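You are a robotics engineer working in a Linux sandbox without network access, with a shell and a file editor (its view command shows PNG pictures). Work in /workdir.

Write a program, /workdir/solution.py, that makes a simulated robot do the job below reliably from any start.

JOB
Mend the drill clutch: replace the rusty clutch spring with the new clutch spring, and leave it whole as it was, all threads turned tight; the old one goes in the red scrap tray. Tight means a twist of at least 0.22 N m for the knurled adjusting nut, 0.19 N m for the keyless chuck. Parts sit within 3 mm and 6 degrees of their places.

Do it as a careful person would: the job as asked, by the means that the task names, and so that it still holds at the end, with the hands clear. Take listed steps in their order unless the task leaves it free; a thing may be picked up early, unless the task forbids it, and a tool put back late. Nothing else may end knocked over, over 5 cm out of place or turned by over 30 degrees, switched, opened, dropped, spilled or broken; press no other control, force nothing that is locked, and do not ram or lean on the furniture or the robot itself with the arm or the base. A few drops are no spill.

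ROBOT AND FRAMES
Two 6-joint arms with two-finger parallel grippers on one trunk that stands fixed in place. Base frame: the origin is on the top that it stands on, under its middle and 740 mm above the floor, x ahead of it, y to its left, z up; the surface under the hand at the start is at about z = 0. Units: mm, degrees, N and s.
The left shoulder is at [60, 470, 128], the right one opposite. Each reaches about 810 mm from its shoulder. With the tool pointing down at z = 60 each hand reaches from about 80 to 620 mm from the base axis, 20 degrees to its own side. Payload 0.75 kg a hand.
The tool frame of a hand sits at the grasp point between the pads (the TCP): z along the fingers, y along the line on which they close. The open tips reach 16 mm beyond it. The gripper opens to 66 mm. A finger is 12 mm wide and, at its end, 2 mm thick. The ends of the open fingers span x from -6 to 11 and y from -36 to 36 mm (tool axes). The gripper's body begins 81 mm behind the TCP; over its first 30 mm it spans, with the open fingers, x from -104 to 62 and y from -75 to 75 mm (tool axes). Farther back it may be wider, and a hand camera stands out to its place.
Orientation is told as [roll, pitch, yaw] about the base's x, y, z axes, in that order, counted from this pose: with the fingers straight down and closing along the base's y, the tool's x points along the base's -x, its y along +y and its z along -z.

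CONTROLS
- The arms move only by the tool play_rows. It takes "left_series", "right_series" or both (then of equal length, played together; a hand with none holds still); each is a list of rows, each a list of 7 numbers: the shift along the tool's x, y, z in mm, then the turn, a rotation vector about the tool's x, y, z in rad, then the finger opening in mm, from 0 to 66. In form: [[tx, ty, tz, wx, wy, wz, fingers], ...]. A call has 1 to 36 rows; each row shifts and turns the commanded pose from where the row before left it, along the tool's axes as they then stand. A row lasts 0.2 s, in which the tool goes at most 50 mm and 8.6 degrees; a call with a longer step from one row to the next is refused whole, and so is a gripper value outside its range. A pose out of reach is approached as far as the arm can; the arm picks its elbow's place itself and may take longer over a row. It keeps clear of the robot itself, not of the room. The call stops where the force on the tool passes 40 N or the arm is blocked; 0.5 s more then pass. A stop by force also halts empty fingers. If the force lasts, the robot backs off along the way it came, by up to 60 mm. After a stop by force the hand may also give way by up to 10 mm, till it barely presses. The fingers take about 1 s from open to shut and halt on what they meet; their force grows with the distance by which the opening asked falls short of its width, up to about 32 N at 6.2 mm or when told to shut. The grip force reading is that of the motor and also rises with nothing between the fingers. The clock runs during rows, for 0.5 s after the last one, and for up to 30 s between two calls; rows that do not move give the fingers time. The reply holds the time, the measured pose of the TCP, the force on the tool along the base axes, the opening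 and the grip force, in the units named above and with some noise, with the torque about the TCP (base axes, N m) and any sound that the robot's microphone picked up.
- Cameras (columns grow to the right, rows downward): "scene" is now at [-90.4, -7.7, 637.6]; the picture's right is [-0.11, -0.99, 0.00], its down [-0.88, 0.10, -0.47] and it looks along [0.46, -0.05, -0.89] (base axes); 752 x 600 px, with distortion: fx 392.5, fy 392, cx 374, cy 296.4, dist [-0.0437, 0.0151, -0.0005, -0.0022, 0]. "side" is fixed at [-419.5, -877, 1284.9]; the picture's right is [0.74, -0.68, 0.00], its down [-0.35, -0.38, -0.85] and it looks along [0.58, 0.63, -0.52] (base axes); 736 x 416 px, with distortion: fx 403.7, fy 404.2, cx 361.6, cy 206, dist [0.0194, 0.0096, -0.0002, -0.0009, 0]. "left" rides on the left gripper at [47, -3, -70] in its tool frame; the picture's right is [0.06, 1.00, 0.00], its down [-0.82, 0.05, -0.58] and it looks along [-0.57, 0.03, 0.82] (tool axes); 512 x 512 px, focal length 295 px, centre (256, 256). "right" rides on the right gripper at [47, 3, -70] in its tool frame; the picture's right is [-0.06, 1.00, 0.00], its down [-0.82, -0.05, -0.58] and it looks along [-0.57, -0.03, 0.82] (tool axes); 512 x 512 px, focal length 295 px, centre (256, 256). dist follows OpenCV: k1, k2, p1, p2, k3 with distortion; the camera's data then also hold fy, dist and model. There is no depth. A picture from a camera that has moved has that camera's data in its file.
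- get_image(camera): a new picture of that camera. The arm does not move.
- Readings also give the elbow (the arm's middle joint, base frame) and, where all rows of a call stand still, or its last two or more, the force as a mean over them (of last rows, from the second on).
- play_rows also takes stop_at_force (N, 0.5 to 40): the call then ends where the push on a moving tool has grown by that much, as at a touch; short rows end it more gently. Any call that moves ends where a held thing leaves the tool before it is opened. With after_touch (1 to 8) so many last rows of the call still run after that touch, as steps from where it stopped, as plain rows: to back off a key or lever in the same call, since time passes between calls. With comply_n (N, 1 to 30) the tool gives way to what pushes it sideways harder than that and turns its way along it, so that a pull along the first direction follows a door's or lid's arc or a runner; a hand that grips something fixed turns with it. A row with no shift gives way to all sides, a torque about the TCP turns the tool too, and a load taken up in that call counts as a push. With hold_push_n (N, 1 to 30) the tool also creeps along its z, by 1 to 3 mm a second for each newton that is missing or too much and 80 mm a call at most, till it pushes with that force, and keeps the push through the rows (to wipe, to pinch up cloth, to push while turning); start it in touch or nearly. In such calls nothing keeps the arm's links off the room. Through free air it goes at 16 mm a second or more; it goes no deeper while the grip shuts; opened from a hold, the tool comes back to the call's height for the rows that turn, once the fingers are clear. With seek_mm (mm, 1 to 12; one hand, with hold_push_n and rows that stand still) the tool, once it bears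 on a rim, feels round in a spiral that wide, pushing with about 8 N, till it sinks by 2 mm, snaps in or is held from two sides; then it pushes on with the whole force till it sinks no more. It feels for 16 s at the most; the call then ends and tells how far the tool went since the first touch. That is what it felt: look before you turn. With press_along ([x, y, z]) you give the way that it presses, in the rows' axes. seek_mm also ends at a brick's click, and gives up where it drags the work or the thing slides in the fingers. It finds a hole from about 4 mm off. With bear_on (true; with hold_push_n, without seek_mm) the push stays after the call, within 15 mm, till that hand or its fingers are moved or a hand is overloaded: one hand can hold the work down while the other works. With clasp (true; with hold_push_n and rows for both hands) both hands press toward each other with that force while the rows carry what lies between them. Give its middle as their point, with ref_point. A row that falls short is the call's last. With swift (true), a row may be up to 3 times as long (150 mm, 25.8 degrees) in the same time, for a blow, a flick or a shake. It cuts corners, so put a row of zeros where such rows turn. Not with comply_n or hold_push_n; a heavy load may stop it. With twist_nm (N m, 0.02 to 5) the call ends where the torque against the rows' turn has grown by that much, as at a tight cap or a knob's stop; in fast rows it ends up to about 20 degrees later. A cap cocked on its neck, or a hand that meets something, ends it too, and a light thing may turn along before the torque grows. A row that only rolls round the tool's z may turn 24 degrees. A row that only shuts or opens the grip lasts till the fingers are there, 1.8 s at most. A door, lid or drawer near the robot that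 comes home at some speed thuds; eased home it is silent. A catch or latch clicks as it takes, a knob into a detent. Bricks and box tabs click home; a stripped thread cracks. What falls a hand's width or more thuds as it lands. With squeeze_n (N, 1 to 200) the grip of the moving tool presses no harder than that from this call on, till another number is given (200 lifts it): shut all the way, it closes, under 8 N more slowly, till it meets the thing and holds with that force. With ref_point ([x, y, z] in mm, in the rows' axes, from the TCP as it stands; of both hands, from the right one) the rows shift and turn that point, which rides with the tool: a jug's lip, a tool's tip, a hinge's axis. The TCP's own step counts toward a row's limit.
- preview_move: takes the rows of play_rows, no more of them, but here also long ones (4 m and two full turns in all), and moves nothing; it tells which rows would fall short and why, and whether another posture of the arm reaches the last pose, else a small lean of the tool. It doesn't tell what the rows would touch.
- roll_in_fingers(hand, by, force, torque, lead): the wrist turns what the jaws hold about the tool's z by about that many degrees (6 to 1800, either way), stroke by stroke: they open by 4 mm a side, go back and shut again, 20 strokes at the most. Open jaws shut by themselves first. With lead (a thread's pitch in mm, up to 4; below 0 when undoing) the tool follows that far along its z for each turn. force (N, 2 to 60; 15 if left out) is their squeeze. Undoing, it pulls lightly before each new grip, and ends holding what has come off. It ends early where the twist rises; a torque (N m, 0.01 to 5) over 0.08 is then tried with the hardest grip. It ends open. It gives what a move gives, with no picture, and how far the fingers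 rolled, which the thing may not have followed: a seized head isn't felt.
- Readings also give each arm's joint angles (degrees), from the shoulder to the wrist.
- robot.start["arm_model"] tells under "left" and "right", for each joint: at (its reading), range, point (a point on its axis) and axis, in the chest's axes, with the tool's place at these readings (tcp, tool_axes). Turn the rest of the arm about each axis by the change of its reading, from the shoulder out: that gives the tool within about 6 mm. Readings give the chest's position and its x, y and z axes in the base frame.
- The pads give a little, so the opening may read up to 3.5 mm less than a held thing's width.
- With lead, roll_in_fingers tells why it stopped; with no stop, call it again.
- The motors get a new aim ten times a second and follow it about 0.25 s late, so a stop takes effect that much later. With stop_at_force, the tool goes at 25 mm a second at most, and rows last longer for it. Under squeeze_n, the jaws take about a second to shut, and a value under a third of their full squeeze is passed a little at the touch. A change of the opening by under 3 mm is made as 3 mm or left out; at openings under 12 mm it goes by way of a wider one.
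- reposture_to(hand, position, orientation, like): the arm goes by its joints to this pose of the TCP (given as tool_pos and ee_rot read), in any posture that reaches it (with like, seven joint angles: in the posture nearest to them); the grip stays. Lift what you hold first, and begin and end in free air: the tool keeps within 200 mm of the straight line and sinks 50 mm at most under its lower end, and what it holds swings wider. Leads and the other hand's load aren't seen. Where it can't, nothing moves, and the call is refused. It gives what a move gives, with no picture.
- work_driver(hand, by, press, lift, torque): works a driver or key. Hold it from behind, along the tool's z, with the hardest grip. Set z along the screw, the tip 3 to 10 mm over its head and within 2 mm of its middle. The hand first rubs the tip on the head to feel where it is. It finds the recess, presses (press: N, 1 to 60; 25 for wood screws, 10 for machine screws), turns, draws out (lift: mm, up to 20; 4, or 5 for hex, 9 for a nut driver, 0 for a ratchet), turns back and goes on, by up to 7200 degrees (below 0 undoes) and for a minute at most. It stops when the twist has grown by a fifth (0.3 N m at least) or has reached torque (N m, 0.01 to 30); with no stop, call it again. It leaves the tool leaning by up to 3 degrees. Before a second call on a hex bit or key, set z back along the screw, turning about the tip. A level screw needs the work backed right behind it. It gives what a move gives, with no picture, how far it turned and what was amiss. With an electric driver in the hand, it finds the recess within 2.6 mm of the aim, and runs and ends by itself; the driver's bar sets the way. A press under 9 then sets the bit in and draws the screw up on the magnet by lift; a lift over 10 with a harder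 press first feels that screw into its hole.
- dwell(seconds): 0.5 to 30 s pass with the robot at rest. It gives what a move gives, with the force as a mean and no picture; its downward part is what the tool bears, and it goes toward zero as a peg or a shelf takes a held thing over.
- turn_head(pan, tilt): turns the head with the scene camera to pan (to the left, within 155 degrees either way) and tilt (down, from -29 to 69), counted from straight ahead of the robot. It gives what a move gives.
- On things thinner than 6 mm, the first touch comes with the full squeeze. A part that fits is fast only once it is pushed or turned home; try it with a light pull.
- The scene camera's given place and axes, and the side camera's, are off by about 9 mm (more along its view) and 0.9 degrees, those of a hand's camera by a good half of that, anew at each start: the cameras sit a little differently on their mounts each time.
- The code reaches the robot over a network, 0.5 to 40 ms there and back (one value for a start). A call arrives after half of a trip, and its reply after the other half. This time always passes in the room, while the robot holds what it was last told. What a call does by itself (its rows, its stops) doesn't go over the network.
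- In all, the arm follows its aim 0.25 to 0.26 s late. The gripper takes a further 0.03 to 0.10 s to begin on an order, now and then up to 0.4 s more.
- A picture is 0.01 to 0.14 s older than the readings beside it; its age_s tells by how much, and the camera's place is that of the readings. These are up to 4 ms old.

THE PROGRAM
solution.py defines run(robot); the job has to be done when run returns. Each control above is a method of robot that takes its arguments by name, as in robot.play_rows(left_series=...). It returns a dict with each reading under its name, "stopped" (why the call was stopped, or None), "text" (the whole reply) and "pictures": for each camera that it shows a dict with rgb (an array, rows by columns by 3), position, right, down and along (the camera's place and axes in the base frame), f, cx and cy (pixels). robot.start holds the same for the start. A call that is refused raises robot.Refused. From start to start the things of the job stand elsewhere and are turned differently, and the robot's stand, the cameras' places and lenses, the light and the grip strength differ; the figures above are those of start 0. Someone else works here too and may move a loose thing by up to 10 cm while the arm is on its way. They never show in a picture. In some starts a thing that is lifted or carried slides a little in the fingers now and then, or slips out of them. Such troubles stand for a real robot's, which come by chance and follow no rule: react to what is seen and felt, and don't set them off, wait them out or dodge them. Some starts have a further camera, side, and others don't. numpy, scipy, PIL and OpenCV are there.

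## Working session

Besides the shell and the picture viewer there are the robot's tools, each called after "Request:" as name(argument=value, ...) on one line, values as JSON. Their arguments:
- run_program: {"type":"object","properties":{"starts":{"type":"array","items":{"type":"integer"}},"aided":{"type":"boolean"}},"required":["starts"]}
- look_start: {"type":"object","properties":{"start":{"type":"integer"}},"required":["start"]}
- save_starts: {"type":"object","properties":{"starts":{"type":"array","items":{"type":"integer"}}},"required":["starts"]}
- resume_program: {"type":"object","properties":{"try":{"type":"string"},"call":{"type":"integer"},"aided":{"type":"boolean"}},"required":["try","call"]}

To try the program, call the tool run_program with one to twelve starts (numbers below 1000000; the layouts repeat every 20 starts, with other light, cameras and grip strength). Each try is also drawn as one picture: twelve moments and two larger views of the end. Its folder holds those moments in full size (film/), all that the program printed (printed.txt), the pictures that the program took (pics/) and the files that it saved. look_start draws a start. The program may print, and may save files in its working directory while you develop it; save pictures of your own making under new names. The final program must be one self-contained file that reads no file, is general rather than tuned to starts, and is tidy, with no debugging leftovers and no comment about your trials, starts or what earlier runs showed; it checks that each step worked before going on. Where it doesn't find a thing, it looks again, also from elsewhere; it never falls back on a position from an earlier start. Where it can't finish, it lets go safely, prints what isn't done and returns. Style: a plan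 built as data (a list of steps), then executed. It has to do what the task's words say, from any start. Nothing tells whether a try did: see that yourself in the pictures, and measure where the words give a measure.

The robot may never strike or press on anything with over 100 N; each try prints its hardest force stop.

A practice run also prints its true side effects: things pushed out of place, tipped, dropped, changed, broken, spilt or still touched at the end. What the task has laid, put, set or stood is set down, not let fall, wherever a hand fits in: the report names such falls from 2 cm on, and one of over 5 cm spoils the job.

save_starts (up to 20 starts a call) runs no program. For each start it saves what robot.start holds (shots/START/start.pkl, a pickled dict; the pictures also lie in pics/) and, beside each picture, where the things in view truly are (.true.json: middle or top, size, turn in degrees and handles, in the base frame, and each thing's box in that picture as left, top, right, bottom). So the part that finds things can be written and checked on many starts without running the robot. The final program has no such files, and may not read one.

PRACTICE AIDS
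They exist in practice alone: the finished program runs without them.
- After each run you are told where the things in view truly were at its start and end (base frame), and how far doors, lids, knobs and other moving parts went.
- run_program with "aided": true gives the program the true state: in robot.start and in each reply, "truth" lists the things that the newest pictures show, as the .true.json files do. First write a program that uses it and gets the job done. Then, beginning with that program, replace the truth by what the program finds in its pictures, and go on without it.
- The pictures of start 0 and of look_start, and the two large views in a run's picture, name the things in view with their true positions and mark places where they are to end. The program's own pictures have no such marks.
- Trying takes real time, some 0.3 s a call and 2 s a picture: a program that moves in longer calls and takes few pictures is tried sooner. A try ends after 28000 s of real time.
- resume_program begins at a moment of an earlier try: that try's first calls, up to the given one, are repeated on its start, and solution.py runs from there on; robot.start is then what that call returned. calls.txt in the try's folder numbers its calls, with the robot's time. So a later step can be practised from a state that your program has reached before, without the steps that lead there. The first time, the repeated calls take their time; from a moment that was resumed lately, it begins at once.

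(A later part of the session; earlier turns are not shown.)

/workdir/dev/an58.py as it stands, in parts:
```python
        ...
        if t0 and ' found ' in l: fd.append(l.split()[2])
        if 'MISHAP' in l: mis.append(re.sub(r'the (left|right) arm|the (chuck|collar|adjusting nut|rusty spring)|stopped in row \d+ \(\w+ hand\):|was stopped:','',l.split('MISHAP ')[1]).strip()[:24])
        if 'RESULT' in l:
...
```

```bash
cd /workdir; cat src/e_cell.py
```

```text
# ---------------------------------------------------------------- the workplace

VIEW_HEIGHT = 290.0
LOOSE_THING_RANGE = 130.0
WORK_AREA = np.array([250.0, 0.0, 0.0])

# Where an arm looks from at first: distance, swing away from the drill, and roll of the hand.
STATIONS = ((220, 0, 0), (200, -25, 0), (330, 0, 30), (400, 0, -30), (200, 35, 0), (200, 70, 0),
            (300, 20, -20), (300, -20, 20), (280, 0, 0), (380, 0, 0), (200, 105, 0), (300, 50, 0))


@dataclass(eq=False)
class Way:
    """A way for an arm to hold a part: the tool's pose and the part's."""
    cost: float
    arm: Arm
    tool: np.ndarray
    place: np.ndarray

    def resembles(self, other):
        return np.linalg.norm(step_between(self.tool, other.tool) * np.repeat([1, 80], 3)) < 40


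class Cell:
    """The robot, and what it has found out about the things around it."""

    def __init__(self, robot):
        self.robot = robot
        self.arms = [Arm(self, side) for side in ('left', 'right')]
        self.drill = self.worker = None
        self.places = {}  # the pose of each tray, and of each part that is not in a hand
        self.bare = np.zeros(len(BENCH), bool)
        self.heard = ''
        self.tumbled = set()  # the parts that have fallen at some time
        self.chosen, self.failed = [], []  # the ways picked in this attempt, and in failed ones

    def call(self, name, **arguments):
        try:
            reply = getattr(self.robot, name)(**arguments)
        except self.robot.Refused as refusal:
            raise Mishap(f'{name} was refused: {refusal}') from None
        if name != 'get_image':
            for arm in self.arms:
                arm.read(reply)
        self.heard += ''.join(line for line in reply['text'].splitlines() if 'heard' in line)
        return reply

    def picture(self, camera):
        return Picture(self.call('get_image', camera=camera)['pictures'][camera])

    # What is where

    def position(self, thing):
        return self.places[thing][:3, 3]

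    def middle(self, part):
        return apply(self.places[part], part.middle)

    def axis(self, z):
        return apply(self.drill, z * UP)

    def on_spindle(self, thing):
        return thing in self.places and self.position(thing)[2] > 100

    def holder(self, part):
        return next((arm for arm in self.arms if arm.part is part), None)

    @property
    def top(self):
        return max([SPINDLE_TOP] + [self.position(part)[2] + part.height
                                    for part in self.places if self.on_spindle(part)])

    def learn_bench(self, picture):
        self.bare |= picture.share('green', BENCH[:, None]) > 0.8

    def gap_to_unknown(self, points):
        """How far points are from steep mounds wherever no bench and no known thing was seen."""
        unseen = ~self.bare
        known = [(thing.body, place) for thing, place in self.places.items()]
        for solid, place in (DRILL[0], self.drill), *known:
            unseen &= solid.distance(apply(inverse(place), BENCH)) > 25
        outside, inside = (cKDTree(BENCH[side, :2]).query(points[..., :2])[0]
                           for side in (unseen, ~unseen))
        return outside - inside + 4 + 0.33 * points[..., 2]

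    def gap_to_known(self, points, ignored=None):
        solids = [(solid, self.drill) for solid in DRILL]
        solids += [(solid, place) for thing, place in self.places.items() if thing is not ignored
                   for solid in thing.solids]
        return np.min([solid.distance(apply(inverse(place), points)) for solid, place in solids], 0)

    def clearance(self, points, ignored=None):
        return np.minimum(self.gap_to_known(points, ignored), self.gap_to_unknown(points))

    def room(self, tools, part=None):
        """How many times the room that it needs the open hand has at these poses around a part."""
        widths = (2 * part.radius, part.opening) if part else (0, WIDE_OPEN)
        points, needed = np.split(hand_points(*widths), [3], axis=1)
        hands = np.array([apply(tool, points) for tool in tools])
        above_bench = np.where(points[:, 2] < -50, hands[..., 2], np.inf)
        return (np.minimum(self.clearance(hands, part), above_bench) / needed.T).min(1)

    def roomiest(self, part, ways):
        """The best of these ways to hold a part, by cost, room and what has already failed."""
        room = self.room([way.tool for way in ways], part)
        costs = [way.cost for way in ways] - 10 * room.clip(max=3) + 1000 * (1 - room).clip(min=0)
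        for failed in self.failed:
            costs += [15 * way.resembles(failed) for way in ways]
        for index in costs.argsort():
            way = ways[index]
            if room[index] > 0.3 and way.arm.can_take(way.tool):
                note('roomiest', way.arm.side, way.cost, room[index], apply(way.tool, FINGERTIPS), 'roll', wrap(heading(way.tool) - way.arm.azimuth(way.tool[:3, 3])), 'lean', -np.degrees(np.arcsin(way.tool[2, 0])), 'fall', fall(way.place)) #DEV
                self.chosen.append(way)
                return way
        raise Mishap(f'the hands find no room at the {part.name}')

    def free_spots(self, arm):
        """Some free places of the bench, each after its cost: roomy, handy and near the drill."""
        spots = BENCH[self.bare & (BENCH[:, :2] % 30 == 0).all(1)]
        radius, from_mast = apart(spots, arm.foot), apply(inverse(arm.base), spots)
        spots = spots[(radius > 195) & (radius < 450)
                      & (from_mast[:, 0] > 10) & (apart(from_mast, 0) > 190)]
        for thing, place in self.places.items():
            spots = spots[thing.body.distance(apply(inverse(place), spots)) > 45]
        if not len(spots):
            raise Failure('no free place was seen on the bench')
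        costs = (np.interp(apart(spots, arm.foot), [195, 260, 320, 450], [14, 2, 0, 4])
                 + 0.02 * apart(spots, self.axis(0)) - 0.15 * self.clearance(spots).clip(max=120))
        return [(costs[index], spots[index]) for index in costs.argsort()[:20]]

    def carrier(self, *places):
        """The arm that reaches these places with the least lean, and that lean."""
        arm = min(self.arms, key=lambda arm: (max(map(arm.lean_for, places)),
                                              apart(places[0], arm.foot)))
        return arm, max(map(arm.lean_for, places))

    # Getting about

    def use(self, arm):
        """Clear the way for an arm, and calibrate it if that is yet to be done."""
        for other in self.arms:
            if other is not arm:
                self.rest(other)
        if not arm.calibrated:
            self.explore(arm)
        if not arm.calibrated:
            raise Mishap(f'the {arm.side} hand camera did not make out the drill')

    def rest(self, arm):
        home = arm.station(0, 240, 310)
        if np.linalg.norm(apply(arm.tool, FINGERTIPS) - home) > 40:
            self.travel(arm, arm.hand_pose(home))

    def explore(self, arm):
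        """Look over the bench and at the drill from several postures, and from more if need be."""
        outward = np.sign(arm.shoulder[1])
        for count, (radius, swing, roll) in enumerate(STATIONS, 1):
            toward = arm.azimuth(WORK_AREA if self.drill is None else self.axis(0))
            tips = arm.station(toward + outward * swing, radius, VIEW_HEIGHT)
            self.travel(arm, arm.hand_pose(tips, roll))
            picture = arm.look()
            if arm.drill_fixes:
                for tray in TRAYS:
                    self.spot_tray(picture, tray)
            if count >= 6 and arm.calibrated and any(tray in self.places for tray in TRAYS):
                break

    def travel(self, arm, target):
        """Go to a tool pose, above whatever is on the way unless it is a short hop."""
        level = max(arm.underside(arm.tool), arm.underside(target))
        swing = np.degrees(np.linalg.norm(step_between(arm.tool, target)[3:]))
        if np.hypot(*arm.miss(target)[:2]) > 25 or swing > 20:
            level = max(level, self.top + 15)
            ends = [(arm.azimuth(tool[:3, 3]), apart(tool[:3, 3], arm.foot), 0)
                    for tool in (arm.tool, target)]
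            track = np.array([arm.station(*polar) for polar in np.linspace(*ends, 12)])
            if self.drill is None or self.gap_to_unknown(track).min() < 45:
                level = max(level, VIEW_HEIGHT - 10)
        way = [arm.raised(tool, level) for tool in (arm.tool, target)
               if level > arm.underside(tool) + 8]
        arm.trim = np.zeros(3)
        arm.move(*way, target)

    # Looking for things

    def views(self, arm, near):
        """Hand pictures of the bench: of a place first, then around it ever farther out."""
        first = (60, 0) if arm.part is None else (-25, 0)
        for short, swing in first, (130, 0), (60, 20), (60, -20), (160, 40), (160, -40), (-60, 0):
            radius = np.clip(apart(near, arm.foot) - short, 170, 540)
            height = self.top + 20 if (short, swing) == first else VIEW_HEIGHT
            tool = arm.hand_pose(arm.station(arm.azimuth(near) + swing, radius, height))
            if self.room([tool])[0] > 1.5 and (arm.can_take(tool) or not arm.reaches(tool)):
                self.travel(arm, tool)
                yield arm.look()

    def spot_tray(self, picture, tray, reach=LOOSE_THING_RANGE):
        """Look for a tray, near its last place if it has one, and note where it is seen."""
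        places = places_near(self.position(tray), reach, 10) if tray in self.places else BENCH[::2]
        _, rough = search(picture, tray.marks, places, range(0, 180, 15))
        score, place = fit_tray(picture, tray, rough)
        note('tray', tray.name, round(score, 2), place[:2, 3], wrap(heading(place))) #DEV
        if score > 0.8:
            self.places[tray] = place
        return score > 0.8

    def floor(self, position):
        """The height of what a loose part at a position rests on."""
        floors = [(tray.body, self.places[tray], TRAY_FLOOR) for tray in TRAYS]
        for solid, place, height in [*floors, (DRILL[0], self.drill, PLATE_TOP)]:
            if solid.distance(apply(inverse(place), at_height(position, 3))) < 0:
                return height
        return 0.0

    def match(self, picture, part, level, vertical):
        """The quality of the best match of a part so near to its noted place, and where it is."""
        place = self.places[part]
        slack = np.r_[np.where(np.abs(place[2, :3]) > 0.7, vertical, level), 0]
        quality, found = fit_part(picture, part, inverse(picture.pose) @ place, slack)
        note('match', part.name, round(quality, 2), place[:3, 3], apply(picture.pose, found[:3, 3]), lambda: show(picture, part, found)) #DEV
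        return quality, apply(picture.pose, found[:3, 3])

    def spot_part(self, picture, part, near, reach):
        """Look for a loose part, and note how it rests if it is seen."""
        places = places_near(at_height(near, 2), reach, 4)
        places = places[self.gap_to_known(places + 28 * UP, part) > 0]
        for other in self.places:
            if isinstance(other, Part) and other is not part:
                places = places[apart(places, self.middle(other)) > other.radius + 6]
        best = part.likeness, None
        for _ in range(6):
            if best[0] > 1.5 or not len(places):
                break
            score, place = search(picture, part.marks, places)
            note('spot', part.name, round(score, 2), place[:3, 3]) #DEV
            if score < 0.72:
                break
            position = at_height(place[:3, 3], self.floor(place[:3, 3]))
            fits = list(fit_resting(picture, part, position))
            if self.gap_to_known(position + 5 * UP, part) < part.radius + part.height / 2:
                fits += [fit for _, level in fits for fit in fit_leaning(picture, part, level)]
            note('resting', part.name, [(round(float(s), 2), round(fall(p))) for s, p in fits[:3] + sorted(fits[3:], key=merit)[-2:]]) #DEV
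            score, place = max(fits, key=merit)
            expected = ramp(apart(apply(place, part.middle), near), 60, 20)
            best = max(best, (score + 0.2 * expected, place), key=merit)
            places = places[apart(places, position) > 40]
        place, noted = best[1], self.places[part]
        if place is None:
            return False
        if not part.telltales and place[:3, 2] @ noted[:3, 2] < -0.05:
            place = place @ part.turned_over
        self.places[part] = place @ turn('z', heading(noted) * (fall(place) < 1))
        note('found', part.name, best[0], self.middle(part), fall(place), bearing(place[:3, 2])) #DEV
        return True

    def move_record(self, part, position):
        self.places[part] = pose(self.places[part][:3, :3], position)

    def lose(self, part):
        """Have a part that is missing from the spindle sought on the bench."""
        if self.on_spindle(part):
            self.move_record(part, self.axis(0))
            self.tumbled.add(part)

    def find(self, part, arm):
        """Find a loose part again, from as many places as it takes, and with both arms."""
        near = self.middle(part)
        for seeker in sorted(self.arms, key=lambda other: other is not arm):
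            self.use(seeker)
            seeker.fingers(WIDE_OPEN)
            for count, picture in enumerate(self.views(seeker, near)):
                for tray in TRAYS:
                    self.spot_tray(picture, tray)
                if self.spot_part(picture, part, near, 400 if count else LOOSE_THING_RANGE):
                    return
        self.places[part] = self.drill @ shift(z=part.entered)
        raise Mishap(f'the {part.name} is not seen on the bench, so it may be on the spindle')
```

```bash
cd /workdir; sed -n 1,290p src/f_job.py
```

```text
# ---------------------------------------------------------------- handling

STROKE_END = 160.0
TURNING_PAD = 1.0
WRIST_FRICTION = 0.13  # N m that a twist reading may owe to the wrist itself
CLEAR_OF_SPINDLE = SPINDLE_TOP + 8
ROLLS = range(-165, 166, 15)
LEANS = range(-40, 51, 10)  # as far as the hand can lean next to the bench
ASKEW = 10.0  # the tilt from which a part has to be gripped on its level diameter


def grips(arm, part):
    return -4.5 < arm.width - 2 * part.radius < 2


def close_on(cell, arm, part):
    arm.fingers(0, squeeze_n=part.squeeze)
    if not grips(arm, part):
        if arm.width < 2 * part.radius:
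            cell.lose(part)
        raise Mishap(f'the fingers missed the {part.name}')


def take_hold(cell, arm, part):
    """Note that the part between the shut fingers now goes with the hand."""
    place = cell.places.pop(part)
    arm.spin = heading(place) - heading(arm.tool)
    arm.part, arm.hold = part, inverse(arm.tool) @ place @ turn('z', -arm.spin)
    arm.hold = shift(arm.hold[0, 3], 0, arm.hold[2, 3]) @ turn('y', arm.slant) @ pose(FINGERS_DOWN)


def let_go(cell, arm, foot, tipped=0.0):
    """Open the fingers, and note how the part is left."""
    part = arm.part
    cell.places[part] = (shift(*foot) @ turn('z', heading(arm.tool)) @ part.resting(tipped)
                         @ turn('z', arm.spin))
    arm.part = None
    arm.fingers(part.opening)


def check_hold(arm):
    """See how the part sits in the fingers, since it may have slid; returns the picture."""
    part = arm.part
    if not grips(arm, part):
        raise Mishap(f'the {part.name} slipped out')
    picture = arm.look()
    guess, quality, found = inverse(arm.mount) @ arm.hold, 0.0, None
    for drop, slack in part.slides:
        fit = fit_part(picture, part, guess @ shift(z=-drop), slack)
        note('hold?', round(fit[0], 2)) #DEV
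        if found is None or fit[0] > quality + 0.04:
            quality, found = fit
    change = step_between(arm.hold, arm.mount @ found) #DEV
    note('hold', part.name, round(quality, 2), (arm.mount @ found)[:3, 3], 'change', change[:3], np.degrees(change[4]), lambda: show(picture, part, found)) #DEV
    if quality < GOOD_MATCH:
        raise Mishap(f'the {part.name} is not seen upright in the fingers')
    arm.hold = arm.mount @ found
    arm.hold[1, 3] = 0
    return picture


def hangs_low(arm):
    """Whether the held part has slid so far that the fingers have little of it left."""
    tips = (FINGERTIPS[2] - arm.hold[2, 3]) / arm.hold[2, 2]
    return arm.part.height - tips < 0.55 * (arm.part.height - arm.part.tips)


# On the spindle

def see_on_spindle(cell, arm, part):
    """Check a part on the spindle; tells whether it is at its noted height, else corrects that."""
    foot = cell.position(part)[2]
    slack = max(8, part.entered - part.seat + 3)
    quality, seen = cell.match(arm.look(), part, 2, slack)
    if quality < GOOD_MATCH:
        cell.lose(part)
        raise Mishap(f'the {part.name} is not seen on the spindle')
    height = max(seen[2], part.seat)
    if abs(height - foot) > part.vagueness:
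        cell.move_record(part, cell.axis(height))
    return abs(height - foot) <= part.vagueness


def reach_down(cell, arm, part, tips, lean=0.0, pad=3.0):
    """Put the open fingers around a part on the spindle."""
    def at(z):
        return arm.hand_pose(cell.axis(z), 0, lean, pad)

    arm.fingers(part.opening)
    if apart(apply(arm.tool, FINGERTIPS), cell.axis(0)) > 8:
        cell.travel(arm, at(cell.top + 14))
        arm.look()
        arm.settle(at(cell.top + 14), 1.5, 5)
    arm.move(at(cell.position(part)[2] + tips), pace=12)
    see_on_spindle(cell, arm, part)
    arm.settle(at(cell.position(part)[2] + tips))


def take_off(cell, part, destination):
    """Grip a part that is not screwed on, and draw it up the spindle till it is clear."""
    arm, lean = cell.carrier(cell.axis(CLEAR_OF_SPINDLE + part.tips), *destination)
    cell.use(arm)
    reach_down(cell, arm, part, part.tips, lean)
    close_on(cell, arm, part)
    foot = cell.position(part)
    take_hold(cell, arm, part)
    if part.pitch:
        arm.roll_to(arm.goal[5] + 30)
    roll = heading(arm.tool) - arm.azimuth(foot)
    for height in [foot[2] + 12] * bool(part.pitch) + [CLEAR_OF_SPINDLE + 4]:
        arm.move(arm.carry_pose(arm.upright(cell.axis(height), roll)), pace=6)
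        if apply(arm.tool, arm.point)[2] < (foot[2] + height) / 2 - 1:
            arm.relax()
            let_go(cell, arm, foot)
            raise Mishap(f'the {part.name} does not come off')
    check_hold(arm)
    if hangs_low(arm):
        lay_on_spindle(cell, arm, roll)
        raise Mishap(f'the {part.name} slid in the fingers')
    return arm


def turn_over(cell, arm):
    """Put aside a part that slides past its thread since a fall, noting that it is on its head."""
    part = arm.part
    if part in cell.tumbled and not part.telltales:
        put_aside(cell, arm)
        cell.places[part] = cell.places[part] @ part.turned_over


def lay_on_spindle(cell, arm, roll):
    """Lower the held part from above the spindle till it rests, let go, and see that it stays."""
    def at(z):
        return arm.carry_pose(arm.upright(cell.axis(z), roll))

    part = arm.part
    for _ in range(2):
        arm.settle(at(CLEAR_OF_SPINDLE), height=3)
        check_hold(arm)
        arm.settle(at(CLEAR_OF_SPINDLE), height=3)
        arm.move(at(part.entered + 6), pace=6)
        arm.settle(at(part.entered + 6), height=3, tries=2)
        for push, depth in (2, 2), (5, 5 if part in cell.tumbled else 2):
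            arm.move(at(part.entered - depth), pace=4, push=push)
            above = apply(arm.tool, arm.point)[2] - part.entered
            if above < 2.5 and not part.pitch:
                break
        if above < 2.5 and (above > -4 or not part.pitch):
            break
        arm.move(at(CLEAR_OF_SPINDLE + 4), pace=6)
    else:
        if above < 0:
            turn_over(cell, arm)
        raise Mishap(f'the {part.name} did not find its place on the spindle')
    arm.relax()
    let_go(cell, arm, cell.axis(part.entered))
    if not see_on_spindle(cell, arm, part):
        raise Mishap(f'the {part.name} does not lie in its place on the spindle')
    if not part.pitch:
        close_on(cell, arm, part)
        arm.fingers(part.opening)


def regrip(cell, arm, part, angle):
    """Turn the open hand back around a part on the spindle, and grip it again."""
    arm.fingers(part.opening)
    tips = cell.axis(cell.position(part)[2] + part.turning_tips)
    arm.get_in_step()
    arm.goal = arm.joints_for(arm.hand_pose(tips, arm.joints[5] + arm.model[5], pad=0))
    if arm.roll_to(angle):
        raise Mishap(f'the open hand met something at the {part.name}')
    arm.settle(arm.hand_pose(tips, angle + arm.model[5], pad=TURNING_PAD), 1.5, 3, 2)
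    close_on(cell, arm, part)


def turn_part(cell, arm, part, degrees, **options):
    """Turn a gripped part off (above 0) or on, following its thread; returns why it stopped."""
    begin, foot = arm.joints[5], cell.position(part)[2]

    def foot_after(angle):
        return np.clip(foot + part.pitch * angle / 360, part.seat, part.entered)

    stop = arm.roll_to(arm.goal[5] + degrees, foot_after(degrees) - foot, **options)
    cell.move_record(part, cell.axis(foot_after(arm.joints[5] - begin)))
    if not grips(arm, part):
        raise Mishap(f'the fingers slid off the {part.name}')
    return stop


def tighten(cell, arm, part, degrees):
    """Turn on in small steps, by about so much; tells whether the twist got well above tight."""
    firm = 0
    while degrees > 0 or (arm.twist > 0.2 and degrees > -60):
        if arm.goal[5] < -STROKE_END:
            regrip(cell, arm, part, 0)
        step = 5 if arm.twist < 0.2 else 1.5
        turn_part(cell, arm, part, -step, push=2)
        degrees -= step
        firm += arm.twist > part.tight + WRIST_FRICTION
        if firm >= 6 or arm.twist > part.tight + 2 * WRIST_FRICTION:
            return True
    return False


def run_down(cell, arm, part):
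    """Screw a part on, in long strokes till it is near its seat; tells whether it got tight."""
    for _ in range(20):
        regrip(cell, arm, part, STROKE_END)
        free = 360 * (cell.position(part)[2] - part.seat) / part.pitch - 25
        stop = turn_part(cell, arm, part, -np.clip(free, 0, 2 * STROKE_END), push=2, twist_nm=0.45)
        if free < 2 * STROKE_END:
            return tighten(cell, arm, part, 480)
        if stop and tighten(cell, arm, part, 30):
            return True
    return False


# On the bench

def tipping(place):
    """How far a part is tipped about its level y axis, either way."""
    return np.degrees(np.arctan2(np.cross(place[:3, 1], UP) @ place[:3, 2], place[2, 2]))


def carrying_leans(arm, destination):
    """The leans of a grip with which an arm can take a part to where it is to go."""
    least = max(map(arm.lean_for, destination), default=0)
    return least, min(max(least, 32), LEANS[-1])


def can_carry(arm, destination):
    least, most = carrying_leans(arm, destination)
    return least - 6 < arm.slant < most + 6


def ways_to_lift(arm, part, place, destination):
    """Grips on a part that stands; those that serve for carrying it on are cheaper."""
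    tips = apply(place, part.tips * UP)
    least, most = carrying_leans(arm, destination)
    return [Way(0.05 * abs(roll) + 0.4 * abs(lean) + 25 * (not least <= lean <= most)
                + 0.01 * apart(tips, arm.foot), arm, arm.hand_pose(tips, roll, lean), place)
            for roll, lean in product(ROLLS, {min(least, most), *range(-24, LEANS[-1], 8)})]


def ways_to_right(arm, part, place):
    """Grips across a part that is tipped over, the cheaper the more upright they can get it."""
    middle = apply(place, part.middle)
    ground = at_height(middle, apply(place, part.body.vertices)[:, 2].min())
    toward = bearing(place[:3, 2]) - arm.azimuth(middle)
    stances = [(wrap(toward), fall(place)), (wrap(toward + 180), -fall(place))]
    if fall(place) > 180 - ASKEW:
        stances = product(ROLLS, [180])
    heights = {max(middle[2] - 8, ground[2] + 2): 0, middle[2] + 1: 15}
    return [Way(cost + 0.05 * abs(roll) + 0.02 * apart(middle, arm.foot) + 0.1 * abs(lean)
                + 4 * np.abs(wrap(lean + tipped - np.array(LEANS))).min().round(-1),
                arm, arm.hand_pose(at_height(middle, z), roll, lean),
                arm.upright(ground, roll) @ part.resting(tipped))
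            for (roll, tipped), lean, (z, cost) in product(stances, LEANS, heights.items())]


def hover(cell, part, destination):
    """Choose how to grip a loose part, and bring the open hand over it till the view agrees."""
    for _ in range(4):
        place = cell.places[part]
        way = cell.roomiest(part, [way for arm in cell.arms for way in (
            ways_to_lift(arm, part, place, destination) if fall(place) < ASKEW
            else ways_to_right(arm, part, place))])
        cell.use(way.arm)
        way.arm.fingers(WIDE_OPEN)
        top = apply(place, part.body.vertices)[:, 2].max()
        cell.travel(way.arm, shift(z=top + 25 - apply(way.tool, FINGERTIPS)[2]) @ way.tool)
        if not cell.spot_part(way.arm.look(), part, cell.middle(part), 24):
            raise Mishap(f'the {part.name} is no longer where it was')
        moved = cell.middle(part) - apply(place, part.middle)
        if place[:3, 2] @ cell.places[part][:3, 2] > 0.985 and np.hypot(*moved[:2]) < 15:
            cell.places[part] = shift(*moved) @ way.place
            return way
    raise Mishap(f'it is not clear how the {part.name} lies')


def close_in(cell, arm, part, grip):
    """Come down around a loose part, checking its place all the way, and lift it a little."""
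    def around(z):
        return shift(z=z) @ cell.places[part] @ grip

    def has_moved(level, vertical):
        quality, seen = cell.match(arm.look(), part, level, vertical)
        if quality < GOOD_MATCH:
            raise Mishap(f'the {part.name} is no longer where it was')
        moved = apart(seen, cell.position(part)) > 2.5
```

```bash
cd /workdir; sed -n 291,560p src/f_job.py; cat dev/build.py dev/ed.py dev/harness.py
```

```text
        cell.move_record(part, seen)
        return moved

    top = apply(cell.places[part], part.body.vertices)[:, 2].max()
    depth = top - apply(around(0), FINGERTIPS)[2]
    arm.fingers(part.opening)
    for _ in range(3):
        arm.settle(around(depth + 10), 1.5, 5)
        if not has_moved(10, 0):
            break
    arm.move(around(2), pace=10)
    has_moved(6, 2)
    arm.settle(around(0), 1.0)
    close_on(cell, arm, part)
    take_hold(cell, arm, part)
    arm.move(shift(z=25) @ arm.tool, pace=10)
    check_hold(arm)


def pick_up(cell, part, destination):
    """Pick a loose part up; one that has fallen over or lies badly is first stood near by."""
    for _ in range(6):
        cell.find(part, cell.carrier(cell.middle(part), *destination)[0])
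        way = hover(cell, part, destination)
        arm, place = way.arm, cell.places[part]
        close_in(cell, arm, part, inverse(way.place) @ way.tool)
        if fall(place) < 1 and hangs_low(arm):
            cell.failed.append(way)
            set_down(cell, arm, shift(*place[:3, 3]) @ turn('z', heading(arm.tool)))
        elif fall(place) < 1 and can_carry(arm, destination):
            return arm
        else:
            put_aside(cell, arm)
    raise Mishap(f'the {part.name} was not got into a good grip')


def set_down(cell, arm, place):
    """Lower the held part till it rests at a pose, let go and come up."""
    part, target = arm.part, arm.carry_pose(place)
    arm.move(shift(z=8) @ target, pace=12)
    for push in 2, 5:
        arm.move(shift(z=-1) @ target, pace=4, push=push)
        if arm.miss(target)[2] < 2:
            break
    if not grips(arm, part) or arm.miss(target)[2] > 8:
        raise Mishap(f'the {part.name} did not come down to its place')
    arm.relax()
    middle = apply(arm.tool @ arm.hold, part.middle)
    let_go(cell, arm, at_height(middle, cell.floor(middle)), tipping(place))
    arm.move(shift(z=part.height + 20) @ arm.tool, pace=15)
    if fall(place) < 1:
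        quality, seen = cell.match(arm.look(), part, 8, 0)
        if quality < GOOD_MATCH:
            raise Mishap(f'the {part.name} does not stand where it was put')
        cell.move_record(part, seen)


def put_aside(cell, arm):
    """Set the held part down on a free place of the bench, as upright as the hand can get it."""
    part, ways = arm.part, []
    tilts = sorted(wrap(arm.slant - np.array(LEANS)), key=abs)[:3]
    if LEANS[0] < arm.slant < LEANS[-1]:
        tilts[0] = 0
    for (cost, spot), roll, tipped in product(cell.free_spots(arm), range(-90, 91, 30), tilts):
        place = arm.upright(spot, roll) @ part.resting(tipped)
        awkwardness = 0.05 * abs(roll) + 4 * abs(tipped)
        ways.append(Way(cost + awkwardness, arm, arm.carry_pose(place), place))
    way = cell.roomiest(part, ways)
    spot = at_height(apply(way.place, part.middle), 0)
    cell.travel(arm, shift(z=45) @ way.tool)
    if check_hold(arm).share('not green', spot + circle(part.radius + 12, 0)) > 0.45:
        cell.bare[apart(BENCH, spot) < 50] = False
        raise Mishap(f'the place for the {part.name} is no longer free')
    set_down(cell, arm, way.place)


def fetch(cell, part, *destination):
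    """The arm that holds a part fit for its destination, after taking it from wherever it is."""
    arm = cell.holder(part)
    if arm and not can_carry(arm, destination):
        put_aside(cell, arm)
    take = take_off if cell.on_spindle(part) else pick_up
    return cell.holder(part) or take(cell, part, destination)


# ---------------------------------------------------------------- the steps

def survey(cell):
    """Find the drill and the trays, and note where the parts are to be expected."""
    for arm in cell.arms:
        for other in cell.arms:
            if other is not arm:
                cell.rest(other)
        cell.explore(arm)
    able = [arm for arm in cell.arms if arm.calibrated]
    if not able or any(tray not in cell.places for tray in TRAYS):
        raise Mishap('the drill and both trays were not found')
    cell.worker = min(able, key=lambda arm: apart(arm.foot, cell.axis(0)))
    for part in OLD_SPRING, NUT, COLLAR, CHUCK:
        cell.places[part] = cell.drill @ shift(z=part.seat)
    cell.places[NEW_SPRING] = shift(*at_height(cell.position(SPARES_TRAY), TRAY_FLOOR))


def unscrew(cell, part):
    """Undo a threaded part, and lift it off."""
    arm = cell.worker
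    if cell.on_spindle(part):
        cell.use(arm)
        reach_down(cell, arm, part, part.turning_tips, pad=TURNING_PAD)
        turns = (part.entered - cell.position(part)[2]) / part.pitch
        for _ in range(max(1, int(turns * 180 / STROKE_END + 1))):
            regrip(cell, arm, part, -STROKE_END)
            if turn_part(cell, arm, part, 2 * STROKE_END):
                raise Mishap(f'the {part.name} does not turn')
        arm.fingers(part.opening)
        arm.roll_to(0)
    fetch(cell, part)


def park(cell, part):
    """Stand a part on a free place of the bench."""
    put_aside(cell, fetch(cell, part))


def scrap(cell, part):
    """Lay a part in the middle of the scrap tray."""
    def middle():
        return at_height(cell.position(SCRAP_TRAY), TRAY_FLOOR)

    arm = fetch(cell, part, cell.position(SCRAP_TRAY))
    if not any(cell.spot_tray(picture, SCRAP_TRAY, LOOSE_THING_RANGE * (1 + count // 2))
               for count, picture in enumerate(cell.views(arm, cell.position(SCRAP_TRAY)))):
        raise Failure('the scrap tray was not found')
    places = {roll: arm.upright(middle(), roll) for roll in ROLLS}
    way = cell.roomiest(part, [Way(0.05 * abs(roll), arm, arm.carry_pose(place), place)
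                               for roll, place in places.items()])
    for height in 70, 35:
        cell.travel(arm, arm.carry_pose(pose(way.place[:3, :3], middle() + height * UP)))
        score, place = fit_tray(check_hold(arm), SCRAP_TRAY, cell.places[SCRAP_TRAY])
        note('tray close', score, place[:2, 3], wrap(heading(place))) #DEV
        if score < 0.65 or apart(place[:3, 3], cell.position(SCRAP_TRAY)) > 15:
            raise Mishap('the scrap tray is no longer where it was')
        cell.places[SCRAP_TRAY] = place
    set_down(cell, arm, pose(way.place[:3, :3], middle()))


def put_on(cell, part):
    """Lower a part onto the spindle, and leave it lying loose there."""
    arm = fetch(cell, part, cell.axis(CLEAR_OF_SPINDLE + part.tips))
    above = cell.axis(CLEAR_OF_SPINDLE)
    roll = wrap(heading(cell.drill) - arm.spin - arm.azimuth(above))
    if part is not COLLAR or not arm.can_take(arm.carry_pose(arm.upright(above, roll))):
        roll = 0
    cell.travel(arm, arm.carry_pose(arm.upright(above + 6 * UP, roll)))
    check_hold(arm)
    lay_on_spindle(cell, arm, roll)


def screw_on(cell, part):
    """Run a threaded part down to its seat, and tighten it."""
    if not cell.on_spindle(part):
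        put_on(cell, part)
    arm = cell.worker
    cell.use(arm)
    reach_down(cell, arm, part, part.turning_tips, pad=TURNING_PAD)
    tight = run_down(cell, arm, part)
    arm.fingers(part.opening)
    arm.roll_to(0)
    if not tight:
        put_on(cell, part)
        raise Mishap(f'the {part.name} had not caught its thread')
    cell.move_record(part, cell.axis(part.seat))
    if not see_on_spindle(cell, arm, part):
        raise Mishap(f'the {part.name} is tight but not on its seat')


def snap_on(cell, part):
    """Press a part that lies loose on its seat till it snaps home."""
    if not cell.on_spindle(part):
        put_on(cell, part)
    arm = cell.worker
    cell.use(arm)
    reach_down(cell, arm, part, part.tips)
    cell.heard = ''
    close_on(cell, arm, part)
    gripped = arm.tool
    for push in range(12, 40, 4):
        arm.move(gripped, push=push)
        if 'snap' in cell.heard:
            break
    arm.relax()
    arm.fingers(part.opening)
    if 'snap' not in cell.heard:
        raise Mishap(f'the {part.name} did not snap home')
    cell.move_record(part, cell.axis(part.seat))


def withdraw(cell):
    """Put down whatever is still held, and take both hands away."""
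    for arm in cell.arms:
        if arm.part is not None:
            put_aside(cell, arm)
    for arm in cell.arms:
        cell.rest(arm)


PLAN = [
    ('find the drill and the trays', survey),
    ('unscrew the chuck', unscrew, CHUCK),
    ('set the chuck aside', park, CHUCK),
    ('pull the collar off and set it aside', park, COLLAR),
    ('unscrew the adjusting nut', unscrew, NUT),
    ('set the nut aside', park, NUT),
    ('put the rusty spring in the scrap tray', scrap, OLD_SPRING),
    ('put the new spring on', put_on, NEW_SPRING),
    ('put the nut on', put_on, NUT),
    ('screw the nut tight', screw_on, NUT),
    ('put the collar on', put_on, COLLAR),
    ('press the collar home', snap_on, COLLAR),
    ('put the chuck on', put_on, CHUCK),
    ('screw the chuck tight', screw_on, CHUCK),
    ('clear the hands', withdraw),
]
ATTEMPTS = 9


def recover(cell):
    """After a mishap, free the hands, and see whether a part that slipped out is on the spindle."""
    for arm in cell.arms:
        part, foot = arm.part, apply(arm.tool, arm.point)
        if part is not None and not grips(arm, part):
            let_go(cell, arm, cell.axis(part.entered))
            cell.tumbled.add(part)
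            if apart(foot, cell.axis(0)) > 15 or cell.match(arm.look(), part, 3, 8)[0] < GOOD_MATCH:
                cell.move_record(part, at_height(foot, 0))
        if arm.part is None:
            arm.fingers(WIDE_OPEN)


def perform(cell, step, *arguments):
    cell.failed = []
    for _ in range(ATTEMPTS):
        cell.chosen = []
        try:
            return step(cell, *arguments)
        except Mishap as mishap:
            print(f'Setback: {mishap}.')
            note('MISHAP', mishap) #DEV
            cell.failed += cell.chosen[-1:]
            recover(cell)
    raise Failure('it went wrong again and again')


def run(robot):
    cell = Cell(robot)
    for index, (title, *step) in enumerate(PLAN):
        note('=====', title) #DEV
        try:
            perform(cell, *step)
        except Failure as failure:
            print(f'Could not {title}: {failure}.')
            print('Not done: ' + '; '.join(entry[0] for entry in PLAN[index:-1]) + '.')
            try:
                recover(cell)
                perform(cell, withdraw)
            except Failure as second:
                print(f'Could not clear the hands: {second}.')
            return
    print('The new spring is in, the drill is whole and tight, and the old spring is scrapped.')
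import sys,glob
s=''.join(open(f).read().rstrip('\n')+'\n\n\n' for f in sorted(glob.glob('/workdir/src/[a-f]_*.py'))).rstrip('\n')+'\n'
if 'final' in sys.argv: s=''.join(l for l in s.splitlines(True) if not l.rstrip().endswith('#DEV'))
else:
    s+=open('/workdir/dev/harness.py').read()
    for a in sys.argv[1:]: s+=open(a).read()
compile(s,'s','exec'); open('/workdir/solution.py','w').write(s); print(len(s.splitlines()),'lines')
def sub(f,a,b):
    f='/workdir/src/'+f; s=open(f).read(); assert s.count(a)==1,(f,a,s.count(a)); open(f,'w').write(s.replace(a,b))
def span(f,a,b,new):
    f='/workdir/src/'+f; s=open(f).read(); assert s.count(a)==1,(f,a,s.count(a)); i=s.index(a); j=s.index(b,i+1) if b else len(s); open(f,'w').write(s[:i]+new+s[j:])
A,B,C,D,E,F='a_geom.py b_models.py c_vision.py d_arm.py e_cell.py f_job.py'.split()


# ---- dev harness
import pickle, time, traceback
np.set_printoptions(precision=1, suppress=True, linewidth=220)
_N = []; _LOG = []; _ST = {'clock': 0, 'pic': -1}; _SHOW = []
def note(*a):
    out = []
    for x in a:
        if callable(x): x = x()
        if x is None: continue
        out.append('%.2f' % x if isinstance(x, float) else str(x))
    _N.append('%6.1f c%-3d p%-3d ' % (_ST['clock'], len(_LOG), _ST['pic']) + ' '.join(out))
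def fixerr(arm, camera, picture):
    here = inverse(arm.mount)
    d = apply(camera @ here, arm.point) - apply(picture.pose @ here, arm.point)
    return 'err %s %.2fdeg' % (d, np.degrees(np.linalg.norm(step_between(picture.pose, camera)[3:])))
def show(picture, part, found):
    _SHOW.append((_ST['pic'], part.name, found, picture.pose))
_POSES = {}; _look = Arm.look
def _look2(self):
    p = _look(self); c = self.cell; _ST['cell'] = c
    _POSES[_ST['pic']] = dict(pose=p.pose, side=self.side, mount=self.mount, width=self.width, drill=c.drill, part=self.part and self.part.name, hold=self.hold, places={t.name: v for t, v in c.places.items()}, call=len(_LOG))
    return p
Arm.look = _look2
class _Proxy:
    def __init__(s, r): s._r = r; s.start = r.start; s.Refused = r.Refused
    def __getattr__(s, name):
        def f(**k):
            o = getattr(s._r, name)(**k)
            _LOG.append((name, k, o)); _ST['clock'] = o.get('clock', _ST['clock'])
            if name == 'get_image': _ST['pic'] += 1
            x = [l for l in o['text'].split('\n') if l and not l.startswith(('left_', 'right_', 'chest', 'clock', 'head', 'left joints', 'right joints', 'stops so far'))]
            if x and name != 'get_image': note('TEXT', x)
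            for t in o.get('truth', []):
                if any(w in t['name'] for w in ('chuck', 'collar', 'nut', 'spring')) and _ST.get(t['name']) != (t.get('centre'), t.get('tilt')):
                    _ST[t['name']] = (t.get('centre'), t.get('tilt')); note('    TRUTH', t['name'], t.get('centre'), t.get('foot_top_z'), 'tilt', t.get('tilt'), 'yaw', t.get('yaw'))
            return o
        return f
_run = run
def run(robot):
    t = time.process_time()
    try: _run(_Proxy(robot))
    except Exception: print(traceback.format_exc()[-1200:])
    finally:
        open('notes.txt', 'w').write('\n'.join(_N) + '\n')
        for n, k, o in _LOG:
            for d in o.get('pictures', {}).values(): d['rgb'] = cv2.imencode('.png', np.ascontiguousarray(d['rgb']))[1]
        pickle.dump((robot.start, _LOG, _SHOW, _POSES, _ST['cell'].bare if 'cell' in _ST else None), open('log.pkl', 'wb'))
        print('clock', _ST['clock'], 'calls', len(_LOG), 'pics', _ST['pic'] + 1, 'cpu %.0f' % (time.process_time() - t))
```

```bash
cd /workdir; cat dev/an56.py; python3 dev/an56.py 2>&1 | tail -50; cat dev/x8.py; cat dev/n.sh dev/m.sh
```

```text
import glob,re,numpy as np
n=0
for f in sorted(glob.glob('runs/0[2-4]*/notes.txt')):
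    L=open(f).read().splitlines(); n+=1; step=''; last=''
    for i,l in enumerate(L):
        if '=====' in l: step=l.split('=====')[1].strip()[:22]
        if 'fingers 0 ' in l: last=l
        m=re.search(r'move (\w+) (\d+) \[([^\]]*)\].*stopped in row (\d+).*held thing',l)
        if m:
            p=np.array(m.group(3).split(),float); q=np.array(re.search(r'\[([^\]]*)\]',last).group(1).split(),float)
            print(f[5:18].ljust(14),step.ljust(22),'row %s/%s'%(m.group(4),m.group(2)),p.round(),'moved',(p-q).round(),'after %.0fs'%(float(l.split()[0])-float(last.split()[0])))
print(n)
022_start13/n  set the nut aside      row 3/33 [287. -64. 190.] moved [ 26. -39.  19.] after 9s
024_start13/n  put the nut on         row 7/20 [ 305. -394.  195.] moved [ -4.  -3. 192.] after 4s
025_start10/n  put the nut on         row 5/19 [270. 391. 147.] moved [ -1.   1. 147.] after 4s
025_start3/no  unscrew the adjusting  row 4/4 [173. -54. 196.] moved [ 0. -4. 26.] after 4s
025_start3/no  put the new spring on  row 6/12 [154.  93. 182.] moved [  1.  -6. 176.] after 4s
026_start15/n                         row 4/4 [ 99. 162.  30.] moved [-0.  0. 25.] after 3s
026_start4/no                         row 7/16 [181.  74. 194.] moved [-112.   66.   -1.] after 6s
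029_start7/no  set the chuck aside    row 5/16 [-70. 160. 148.] moved [  3.   2. 132.] after 4s
043_start43/n  put the chuck on       row 7/16 [   1. -208.  202.] moved [  1.  -0. 189.] after 4s
043_start45/n  unscrew the adjusting  row 4/4 [182.  92. 195.] moved [-1.  3. 24.] after 4s
043_start48/n  put the nut on         row 18/19 [ 488. -294.   49.] moved [ 1.  2. 33.] after 5s
043_start51/n  set the nut aside      row 4/4 [269. 508.  36.] moved [ 1. -0. 34.] after 2s
044_start71/n  put the nut on         row 5/36 [148. 719. 143.] moved [ -4.   3. 142.] after 4s
044_start73/n  unscrew the adjusting  row 4/4 [ 364. -375.   26.] moved [-2. -1. 24.] after 2s
045_start45/n  put the nut on         row 5/43 [118. 241. 103.] moved [ 5.  3. 98.] after 4s
045_start51/n  put the new spring on  row 5/14 [192. 287. 142.] moved [ -9.   6. 134.] after 4s
045_start51/n  put the nut on         row 4/4 [148. 780.  40.] moved [-5. -1. 31.] after 2s
045_start51/n  put the nut on         row 36/37 [ 93. 780.  44.] moved [-56.  -1.  42.] after 36s
045_start65/n  set the nut aside      row 4/4 [192. 239.  49.] moved [ 0. -4. 32.] after 1s
045_start71/n  unscrew the adjusting  row 4/4 [171.  96. 195.] moved [-1.  3. 25.] after 4s
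045_start71/n  set the nut aside      row 5/44 [313. 341. 104.] moved [-3. -5. 99.] after 4s
045_start71/n  put the nut on         row 4/4 [309. 346.  36.] moved [-4. -5. 31.] after 2s
045_start71/n  put the nut on         row 1/40 [298. 239.  40.] moved [-2.  3. 35.] after 4s
046_start51/n  set the nut aside      row 4/4 [294. 322.  43.] moved [ -5. -11.  31.] after 2s
046_start71/n  set the nut aside      row 5/56 [298. 566. 102.] moved [ 0. -7. 97.] after 4s
048_start1004  set the nut aside      row 5/26 [ 396. -132.  193.] moved [ 111. -133.   22.] after 7s
048_start1007  set the chuck aside    row 7/15 [ 55. 172. 196.] moved [-140.  124.    3.] after 7s
048_start1010  set the nut aside      row 7/21 [351. 236. 194.] moved [111. 189.  24.] after 7s
049_start3/no  drop chuck             row 5/69 [ -80. -118.  166.] moved [-37.  -2. 138.] after 5s
049_start4/no  drop chuck             row 5/31 [ 67. 176. 112.] moved [ 13. -23.  87.] after 4s
049_start4/no  drop nut               row 4/4 [ 119. -151.   26.] moved [ 0. -2. 25.] after 2s
049_start7/no  drop chuck             row 7/7 [134. 113. 194.] moved [-61.  62.   1.] after 6s
128

def _drop(cell, part, count):
    rng = np.random.default_rng(int(abs(cell.axis(0)[0] * 1000)) + 7 * count + len(part.name))
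    def carry_and_drop(cell):
        arm = fetch(cell, part)
        for _ in range(200):
            if count % 2: spot = apply(cell.places[TRAYS[rng.integers(2)]], rng.uniform(-75, 75, 3) * [1, 1, 0])
            else: spot = apply(turn('z', rng.uniform(0, 360)), [rng.uniform(80, 200), 0, 0]) + cell.axis(0)
            T = arm.carry_pose(arm.upright(at_height(spot, cell.top + 12), rng.uniform(-30, 30)))
            if arm.can_take(T) and cell.room([T], part)[0] > 1.5 and apart(spot, cell.axis(0)) > 70: break
        cell.travel(arm, T)
        arm.fingers(WIDE_OPEN); cell.call('dwell', seconds=2); note('DROP', part.name, spot)
        recover(cell)
    perform(cell, carry_and_drop)
    t = _ST['clock']; n = sum('MISHAP' in l for l in _N)
    try: perform(cell, park, part); ok = 'ok'
    except Failure as f: ok = 'FAILED'
    note('RESULT', part.name, ok, round(_ST['clock'] - t), sum('MISHAP' in l for l in _N) - n)
    if ok != 'ok':
        _print(part.name, count, 'FAILED'); recover(cell)
        if cell.holder(part): raise Failure('stuck')
        cell.places.pop(part, None)
    return ok == 'ok'
_print = print
def print(*a):
    if not str(a[0]).startswith('Setback'): _print(*a)
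def drops(cell, part, n):
    for count in range(n):
        if not _drop(cell, part, count): break
PLAN[:] = [PLAN[0], PLAN[1], ('drop chuck', drops, CHUCK, 3), ('drop collar', drops, COLLAR, 3), PLAN[4], ('drop nut', drops, NUT, 4), ('drop rusty', drops, OLD_SPRING, 3), PLAN[-1]]
#!/bin/bash
# n.sh run from to [exclude-regex]
awk -v a=${2:-0} -v b=${3:-99999} '$1>=a && $1<=b' /workdir/runs/$1/notes.txt | grep -v "joints allow.*\]\"\]$" | grep -v -E "${4:-XXXX}" | sed -E 's/ +/ /g; s/\[ /[/g; s/ \]/]/g; s/"(left|right) joints allow[^"]*",? ?//' | cut -c1-${W:-170}
#!/bin/bash
# m.sh run regex-of-mishap before after [exclude]
t=$(grep "MISHAP.*$2" /workdir/runs/$1/notes.txt | head -1 | awk '{print int($1)}')
/workdir/dev/n.sh $1 $((t-$3)) $((t+$4+1)) "drill [0-9]|TEXT|tray|resting|settle${5:+|$5}" | sed -E 's/miss (\[[^]]*\]) \[[^]]*\]/miss \1/'
```

```bash
cd /workdir; for s in 1004 1007 1010; do echo == $s; cat runs/048_start$s/printed.txt | cut -c1-200; ls runs/048_start$s; done
```

```text
== 1004
Setback: the right arm was stopped: stopped in row 5 (right hand): the held thing left the tool; the commanded pose is now the measured one.
Setback: the adjusting nut did not find its place on the spindle.
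The new spring is in, the drill is whole and tight, and the old spring is scrapped.
clock 769.1 calls 524 pics 100 cpu 53
calls.txt
film
film.png
log.pkl
notes.txt
pics
printed.txt
solution.py
== 1007
Setback: the left arm was stopped: stopped in row 7 (left hand): the held thing left the tool; the commanded pose is now the measured one.
The new spring is in, the drill is whole and tight, and the old spring is scrapped.
clock 723.3 calls 492 pics 94 cpu 50
calls.txt
film
film.png
log.pkl
notes.txt
pics
printed.txt
solution.py
== 1010
Setback: the left arm was stopped: stopped in row 7 (left hand): the held thing left the tool; the commanded pose is now the measured one.
Setback: the adjusting nut is no longer where it was.
Setback: the adjusting nut is no longer where it was.
Setback: the adjusting nut is no longer where it was.
Setback: the adjusting nut is no longer where it was.
Setback: the adjusting nut is no longer where it was.
Setback: the adjusting nut is no longer where it was.
Setback: the adjusting nut is no longer where it was.
Setback: the adjusting nut is no longer where it was.
Could not set the nut aside: it went wrong again and again.
Not done: set the nut aside; put the rusty spring in the scrap tray; put the new spring on; put the nut on; screw the nut tight; put the collar on; press the collar home; put the chuck on; screw the c
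clock 408.7 calls 221 pics 61 cpu 46
calls.txt
film
film.png
log.pkl
notes.txt
pics
printed.txt
solution.py
```

```bash
cd /workdir; grep -h MISHAP runs/04[3-9]*/notes.txt | sed -E 's/^.*MISHAP //; s/(left|right) arm/arm/; s/stopped in row [0-9]+ \((left|right) hand\)//; s/(adjusting nut|chuck|collar|rusty spring|new spring)/P/; s/[0-9.]+ N/N/; s/\[.*\]//' | cut -c1-90 | sort | uniq -c | sort -rn; grep -c "not seen upright" runs/04[3-9]*/notes.txt | grep -v ":0"
```

```text
     82 the hands find no room at the P
     79 the P is no longer where it was
     39 test drop
     24 the arm was stopped: : the held thing left the tool; the commanded pose is now the measure
     20 the P did not find its place on the spindle
     16 the arm was stopped: : the force on the tool passed its limit at N (the readings are from 
     13 the arm was stopped: out of reach
     12 it is not clear how the P lies
     10 the arm does not reach 
      8 the fingers missed the P
      4 the P slid in the fingers
      4 the P is not seen upright in the fingers
      3 reposture_to was refused: it found no way there; nothing moved
      2 the fingers slid off the P
      1 the scrap tray is no longer where it was
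      1 the place for the P is no longer free
      1 the arm was stopped: stopped (left hand): the held thing left the tool; the commanded pose
      1 the P was not got into a good grip
      1 the P slipped out
      1 the P does not lie in its place on the spindle
runs/044_start73/notes.txt:4
```

```bash
cd /workdir; grep MISHAP runs/044_start73/notes.txt | cut -c1-150; W=190 dev/m.sh 044_start73 "not seen upright" 14 40 | head -60
```

```text
 122.8 c72  p15  MISHAP test drop
 219.4 c135 p34  MISHAP the chuck is not seen upright in the fingers
 224.0 c137 p35  MISHAP the chuck is not seen upright in the fingers
 228.6 c139 p36  MISHAP the chuck is not seen upright in the fingers
 234.0 c141 p37  MISHAP the chuck is not seen upright in the fingers
 279.0 c164 p42  MISHAP test drop
 420.6 c245 p53  MISHAP test drop
 438.0 c259 p57  MISHAP the right arm was stopped: stopped in row 4 (right hand): the held thing left the tool; the commanded pose is now the measured
 495.4 c297 p67  MISHAP test drop
 564.8 c344 p81  MISHAP test drop
 207.2 c123 p29 move left 19 [246.9 409.6 203.2] miss [0.3 0.3 0.2]
 207.2 c124 p30 spot chuck 0.95 [302.9 387.9 2.]
 207.2 c124 p30 found chuck 1.68 [300.6 389.4 31.5] 0.00 0.00
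 207.2 c124 p30 roomiest left 2.60 3.70 [303.5 388.5 14.] roll 0.00 lean -0.00 fall 0.00
 210.5 c125 p30 move left 8 [302.6 389.2 87.3] miss [-0.9 0.7 -0.7]
 210.5 c126 p31 spot chuck 0.94 [300.6 389.4 2.]
 210.5 c126 p31 found chuck 1.69 [302.1 387.9 31.5] 0.00 0.00
 211.9 c127 p31 fingers 61.60 61.60 [302.3 390. 86.1]
 212.7 c129 p32 match chuck 0.58 [302.1 387.9 0.] [301.5 388.2 -0.]
 214.9 c130 p32 move left 7 [304.7 388.5 16.6] miss [0.4 1.3 0.6]
 214.9 c131 p33 match chuck 0.59 [301.5 388.2 -0.] [301.5 388.2 0.3]
 217.5 c133 p33 fingers 0 40.60 [304.6 387. 14.5]
 219.4 c134 p33 move left 4 [301. 387.1 25.8] miss [-0.4 -0.9 0.5]
 219.4 c135 p34 hold chuck 0.21 0.25 [-5.7 -0. 44.1] change [9.1 -0. -13.9] -13.45
 219.4 c135 p34 MISHAP the chuck is not seen upright in the fingers
 219.4 c135 p34 ===== set the chuck aside
 219.4 c135 p34 roomiest left -8.91 4.56 [272.8 328.2 14.2] roll 0.00 lean 0.03 fall 0.00
 224.0 c136 p34 move left 16 [268.6 331.6 41.7] miss [-1.4 1.6 -3.3]
 224.0 c137 p35 hold chuck 0.22 0.29 [5. 0.3 47.2] change [-1.7 0.3 -17.] -1.75
 224.0 c137 p35 MISHAP the chuck is not seen upright in the fingers
 224.0 c137 p35 roomiest left -7.90 3.78 [303.2 389. 14.2] roll 0.00 lean 0.03 fall 0.00
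 228.6 c138 p35 move left 16 [300.7 390.6 43.7] miss [0.7 0.6 -1.3]
 228.6 c139 p36 hold chuck 0.24 0.26 [-1.2 0.8 29.9] change [4.5 0.8 0.3] -3.35
 228.6 c139 p36 MISHAP the chuck is not seen upright in the fingers
 228.6 c139 p36 roomiest left -7.41 6.20 [273.3 329.8 14.2] roll 29.63 lean 0.03 fall 0.00
 234.0 c140 p36 move left 19 [269.9 331.5 43.7] miss [-0.1 1.5 -1.3]
 234.0 c141 p37 hold chuck 0.26 0.27 [-1.1 0.8 33.4] change [4.4 0.8 -3.2] -1.33
 234.0 c141 p37 MISHAP the chuck is not seen upright in the fingers
 234.0 c141 p37 roomiest left -7.41 4.95 [271.5 327. 14.2] roll -29.63 lean 0.03 fall 0.00
 239.8 c142 p37 move left 21 [269. 331.9 44.7] miss [-1. 1.9 -0.3]
 239.8 c143 p38 hold chuck 0.24 0.32 [4.5 -0.6 41.8] change [-1.1 -0.6 -11.6] -13.45
 241.7 c144 p38 move left 4 [270.7 329.2 15.9] miss [0.7 -0.8 7.9]
 243.4 c145 p38 move left 6 [267.3 334.9 4.7] miss [-2.7 4.9 5.7]
 244.4 c146 p38 move left 2 [267.4 334.3 2.9] miss [-2.6 4.3 3.9]
 246.9 c148 p38 fingers 61.60 61.60 [272.4 324.9 26.9]
 248.9 c149 p38 move left 7 [271.9 325. 109.6] miss [-0.4 0.1 -0.3]
 248.9 c150 p39 match chuck 0.65 [267.7 333.9 0.] [268.6 332.1 -0.]
 248.9 c150 p39 ===== pull the collar off and set it aside
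 253.2 c151 p39 move left 18 [297.3 471. 309.8] miss [-0.1 0. -0.2]
 258.1 c152 p39 move right 21 [284.7 1.3 195.] miss [-0.5 2. -2.]
```

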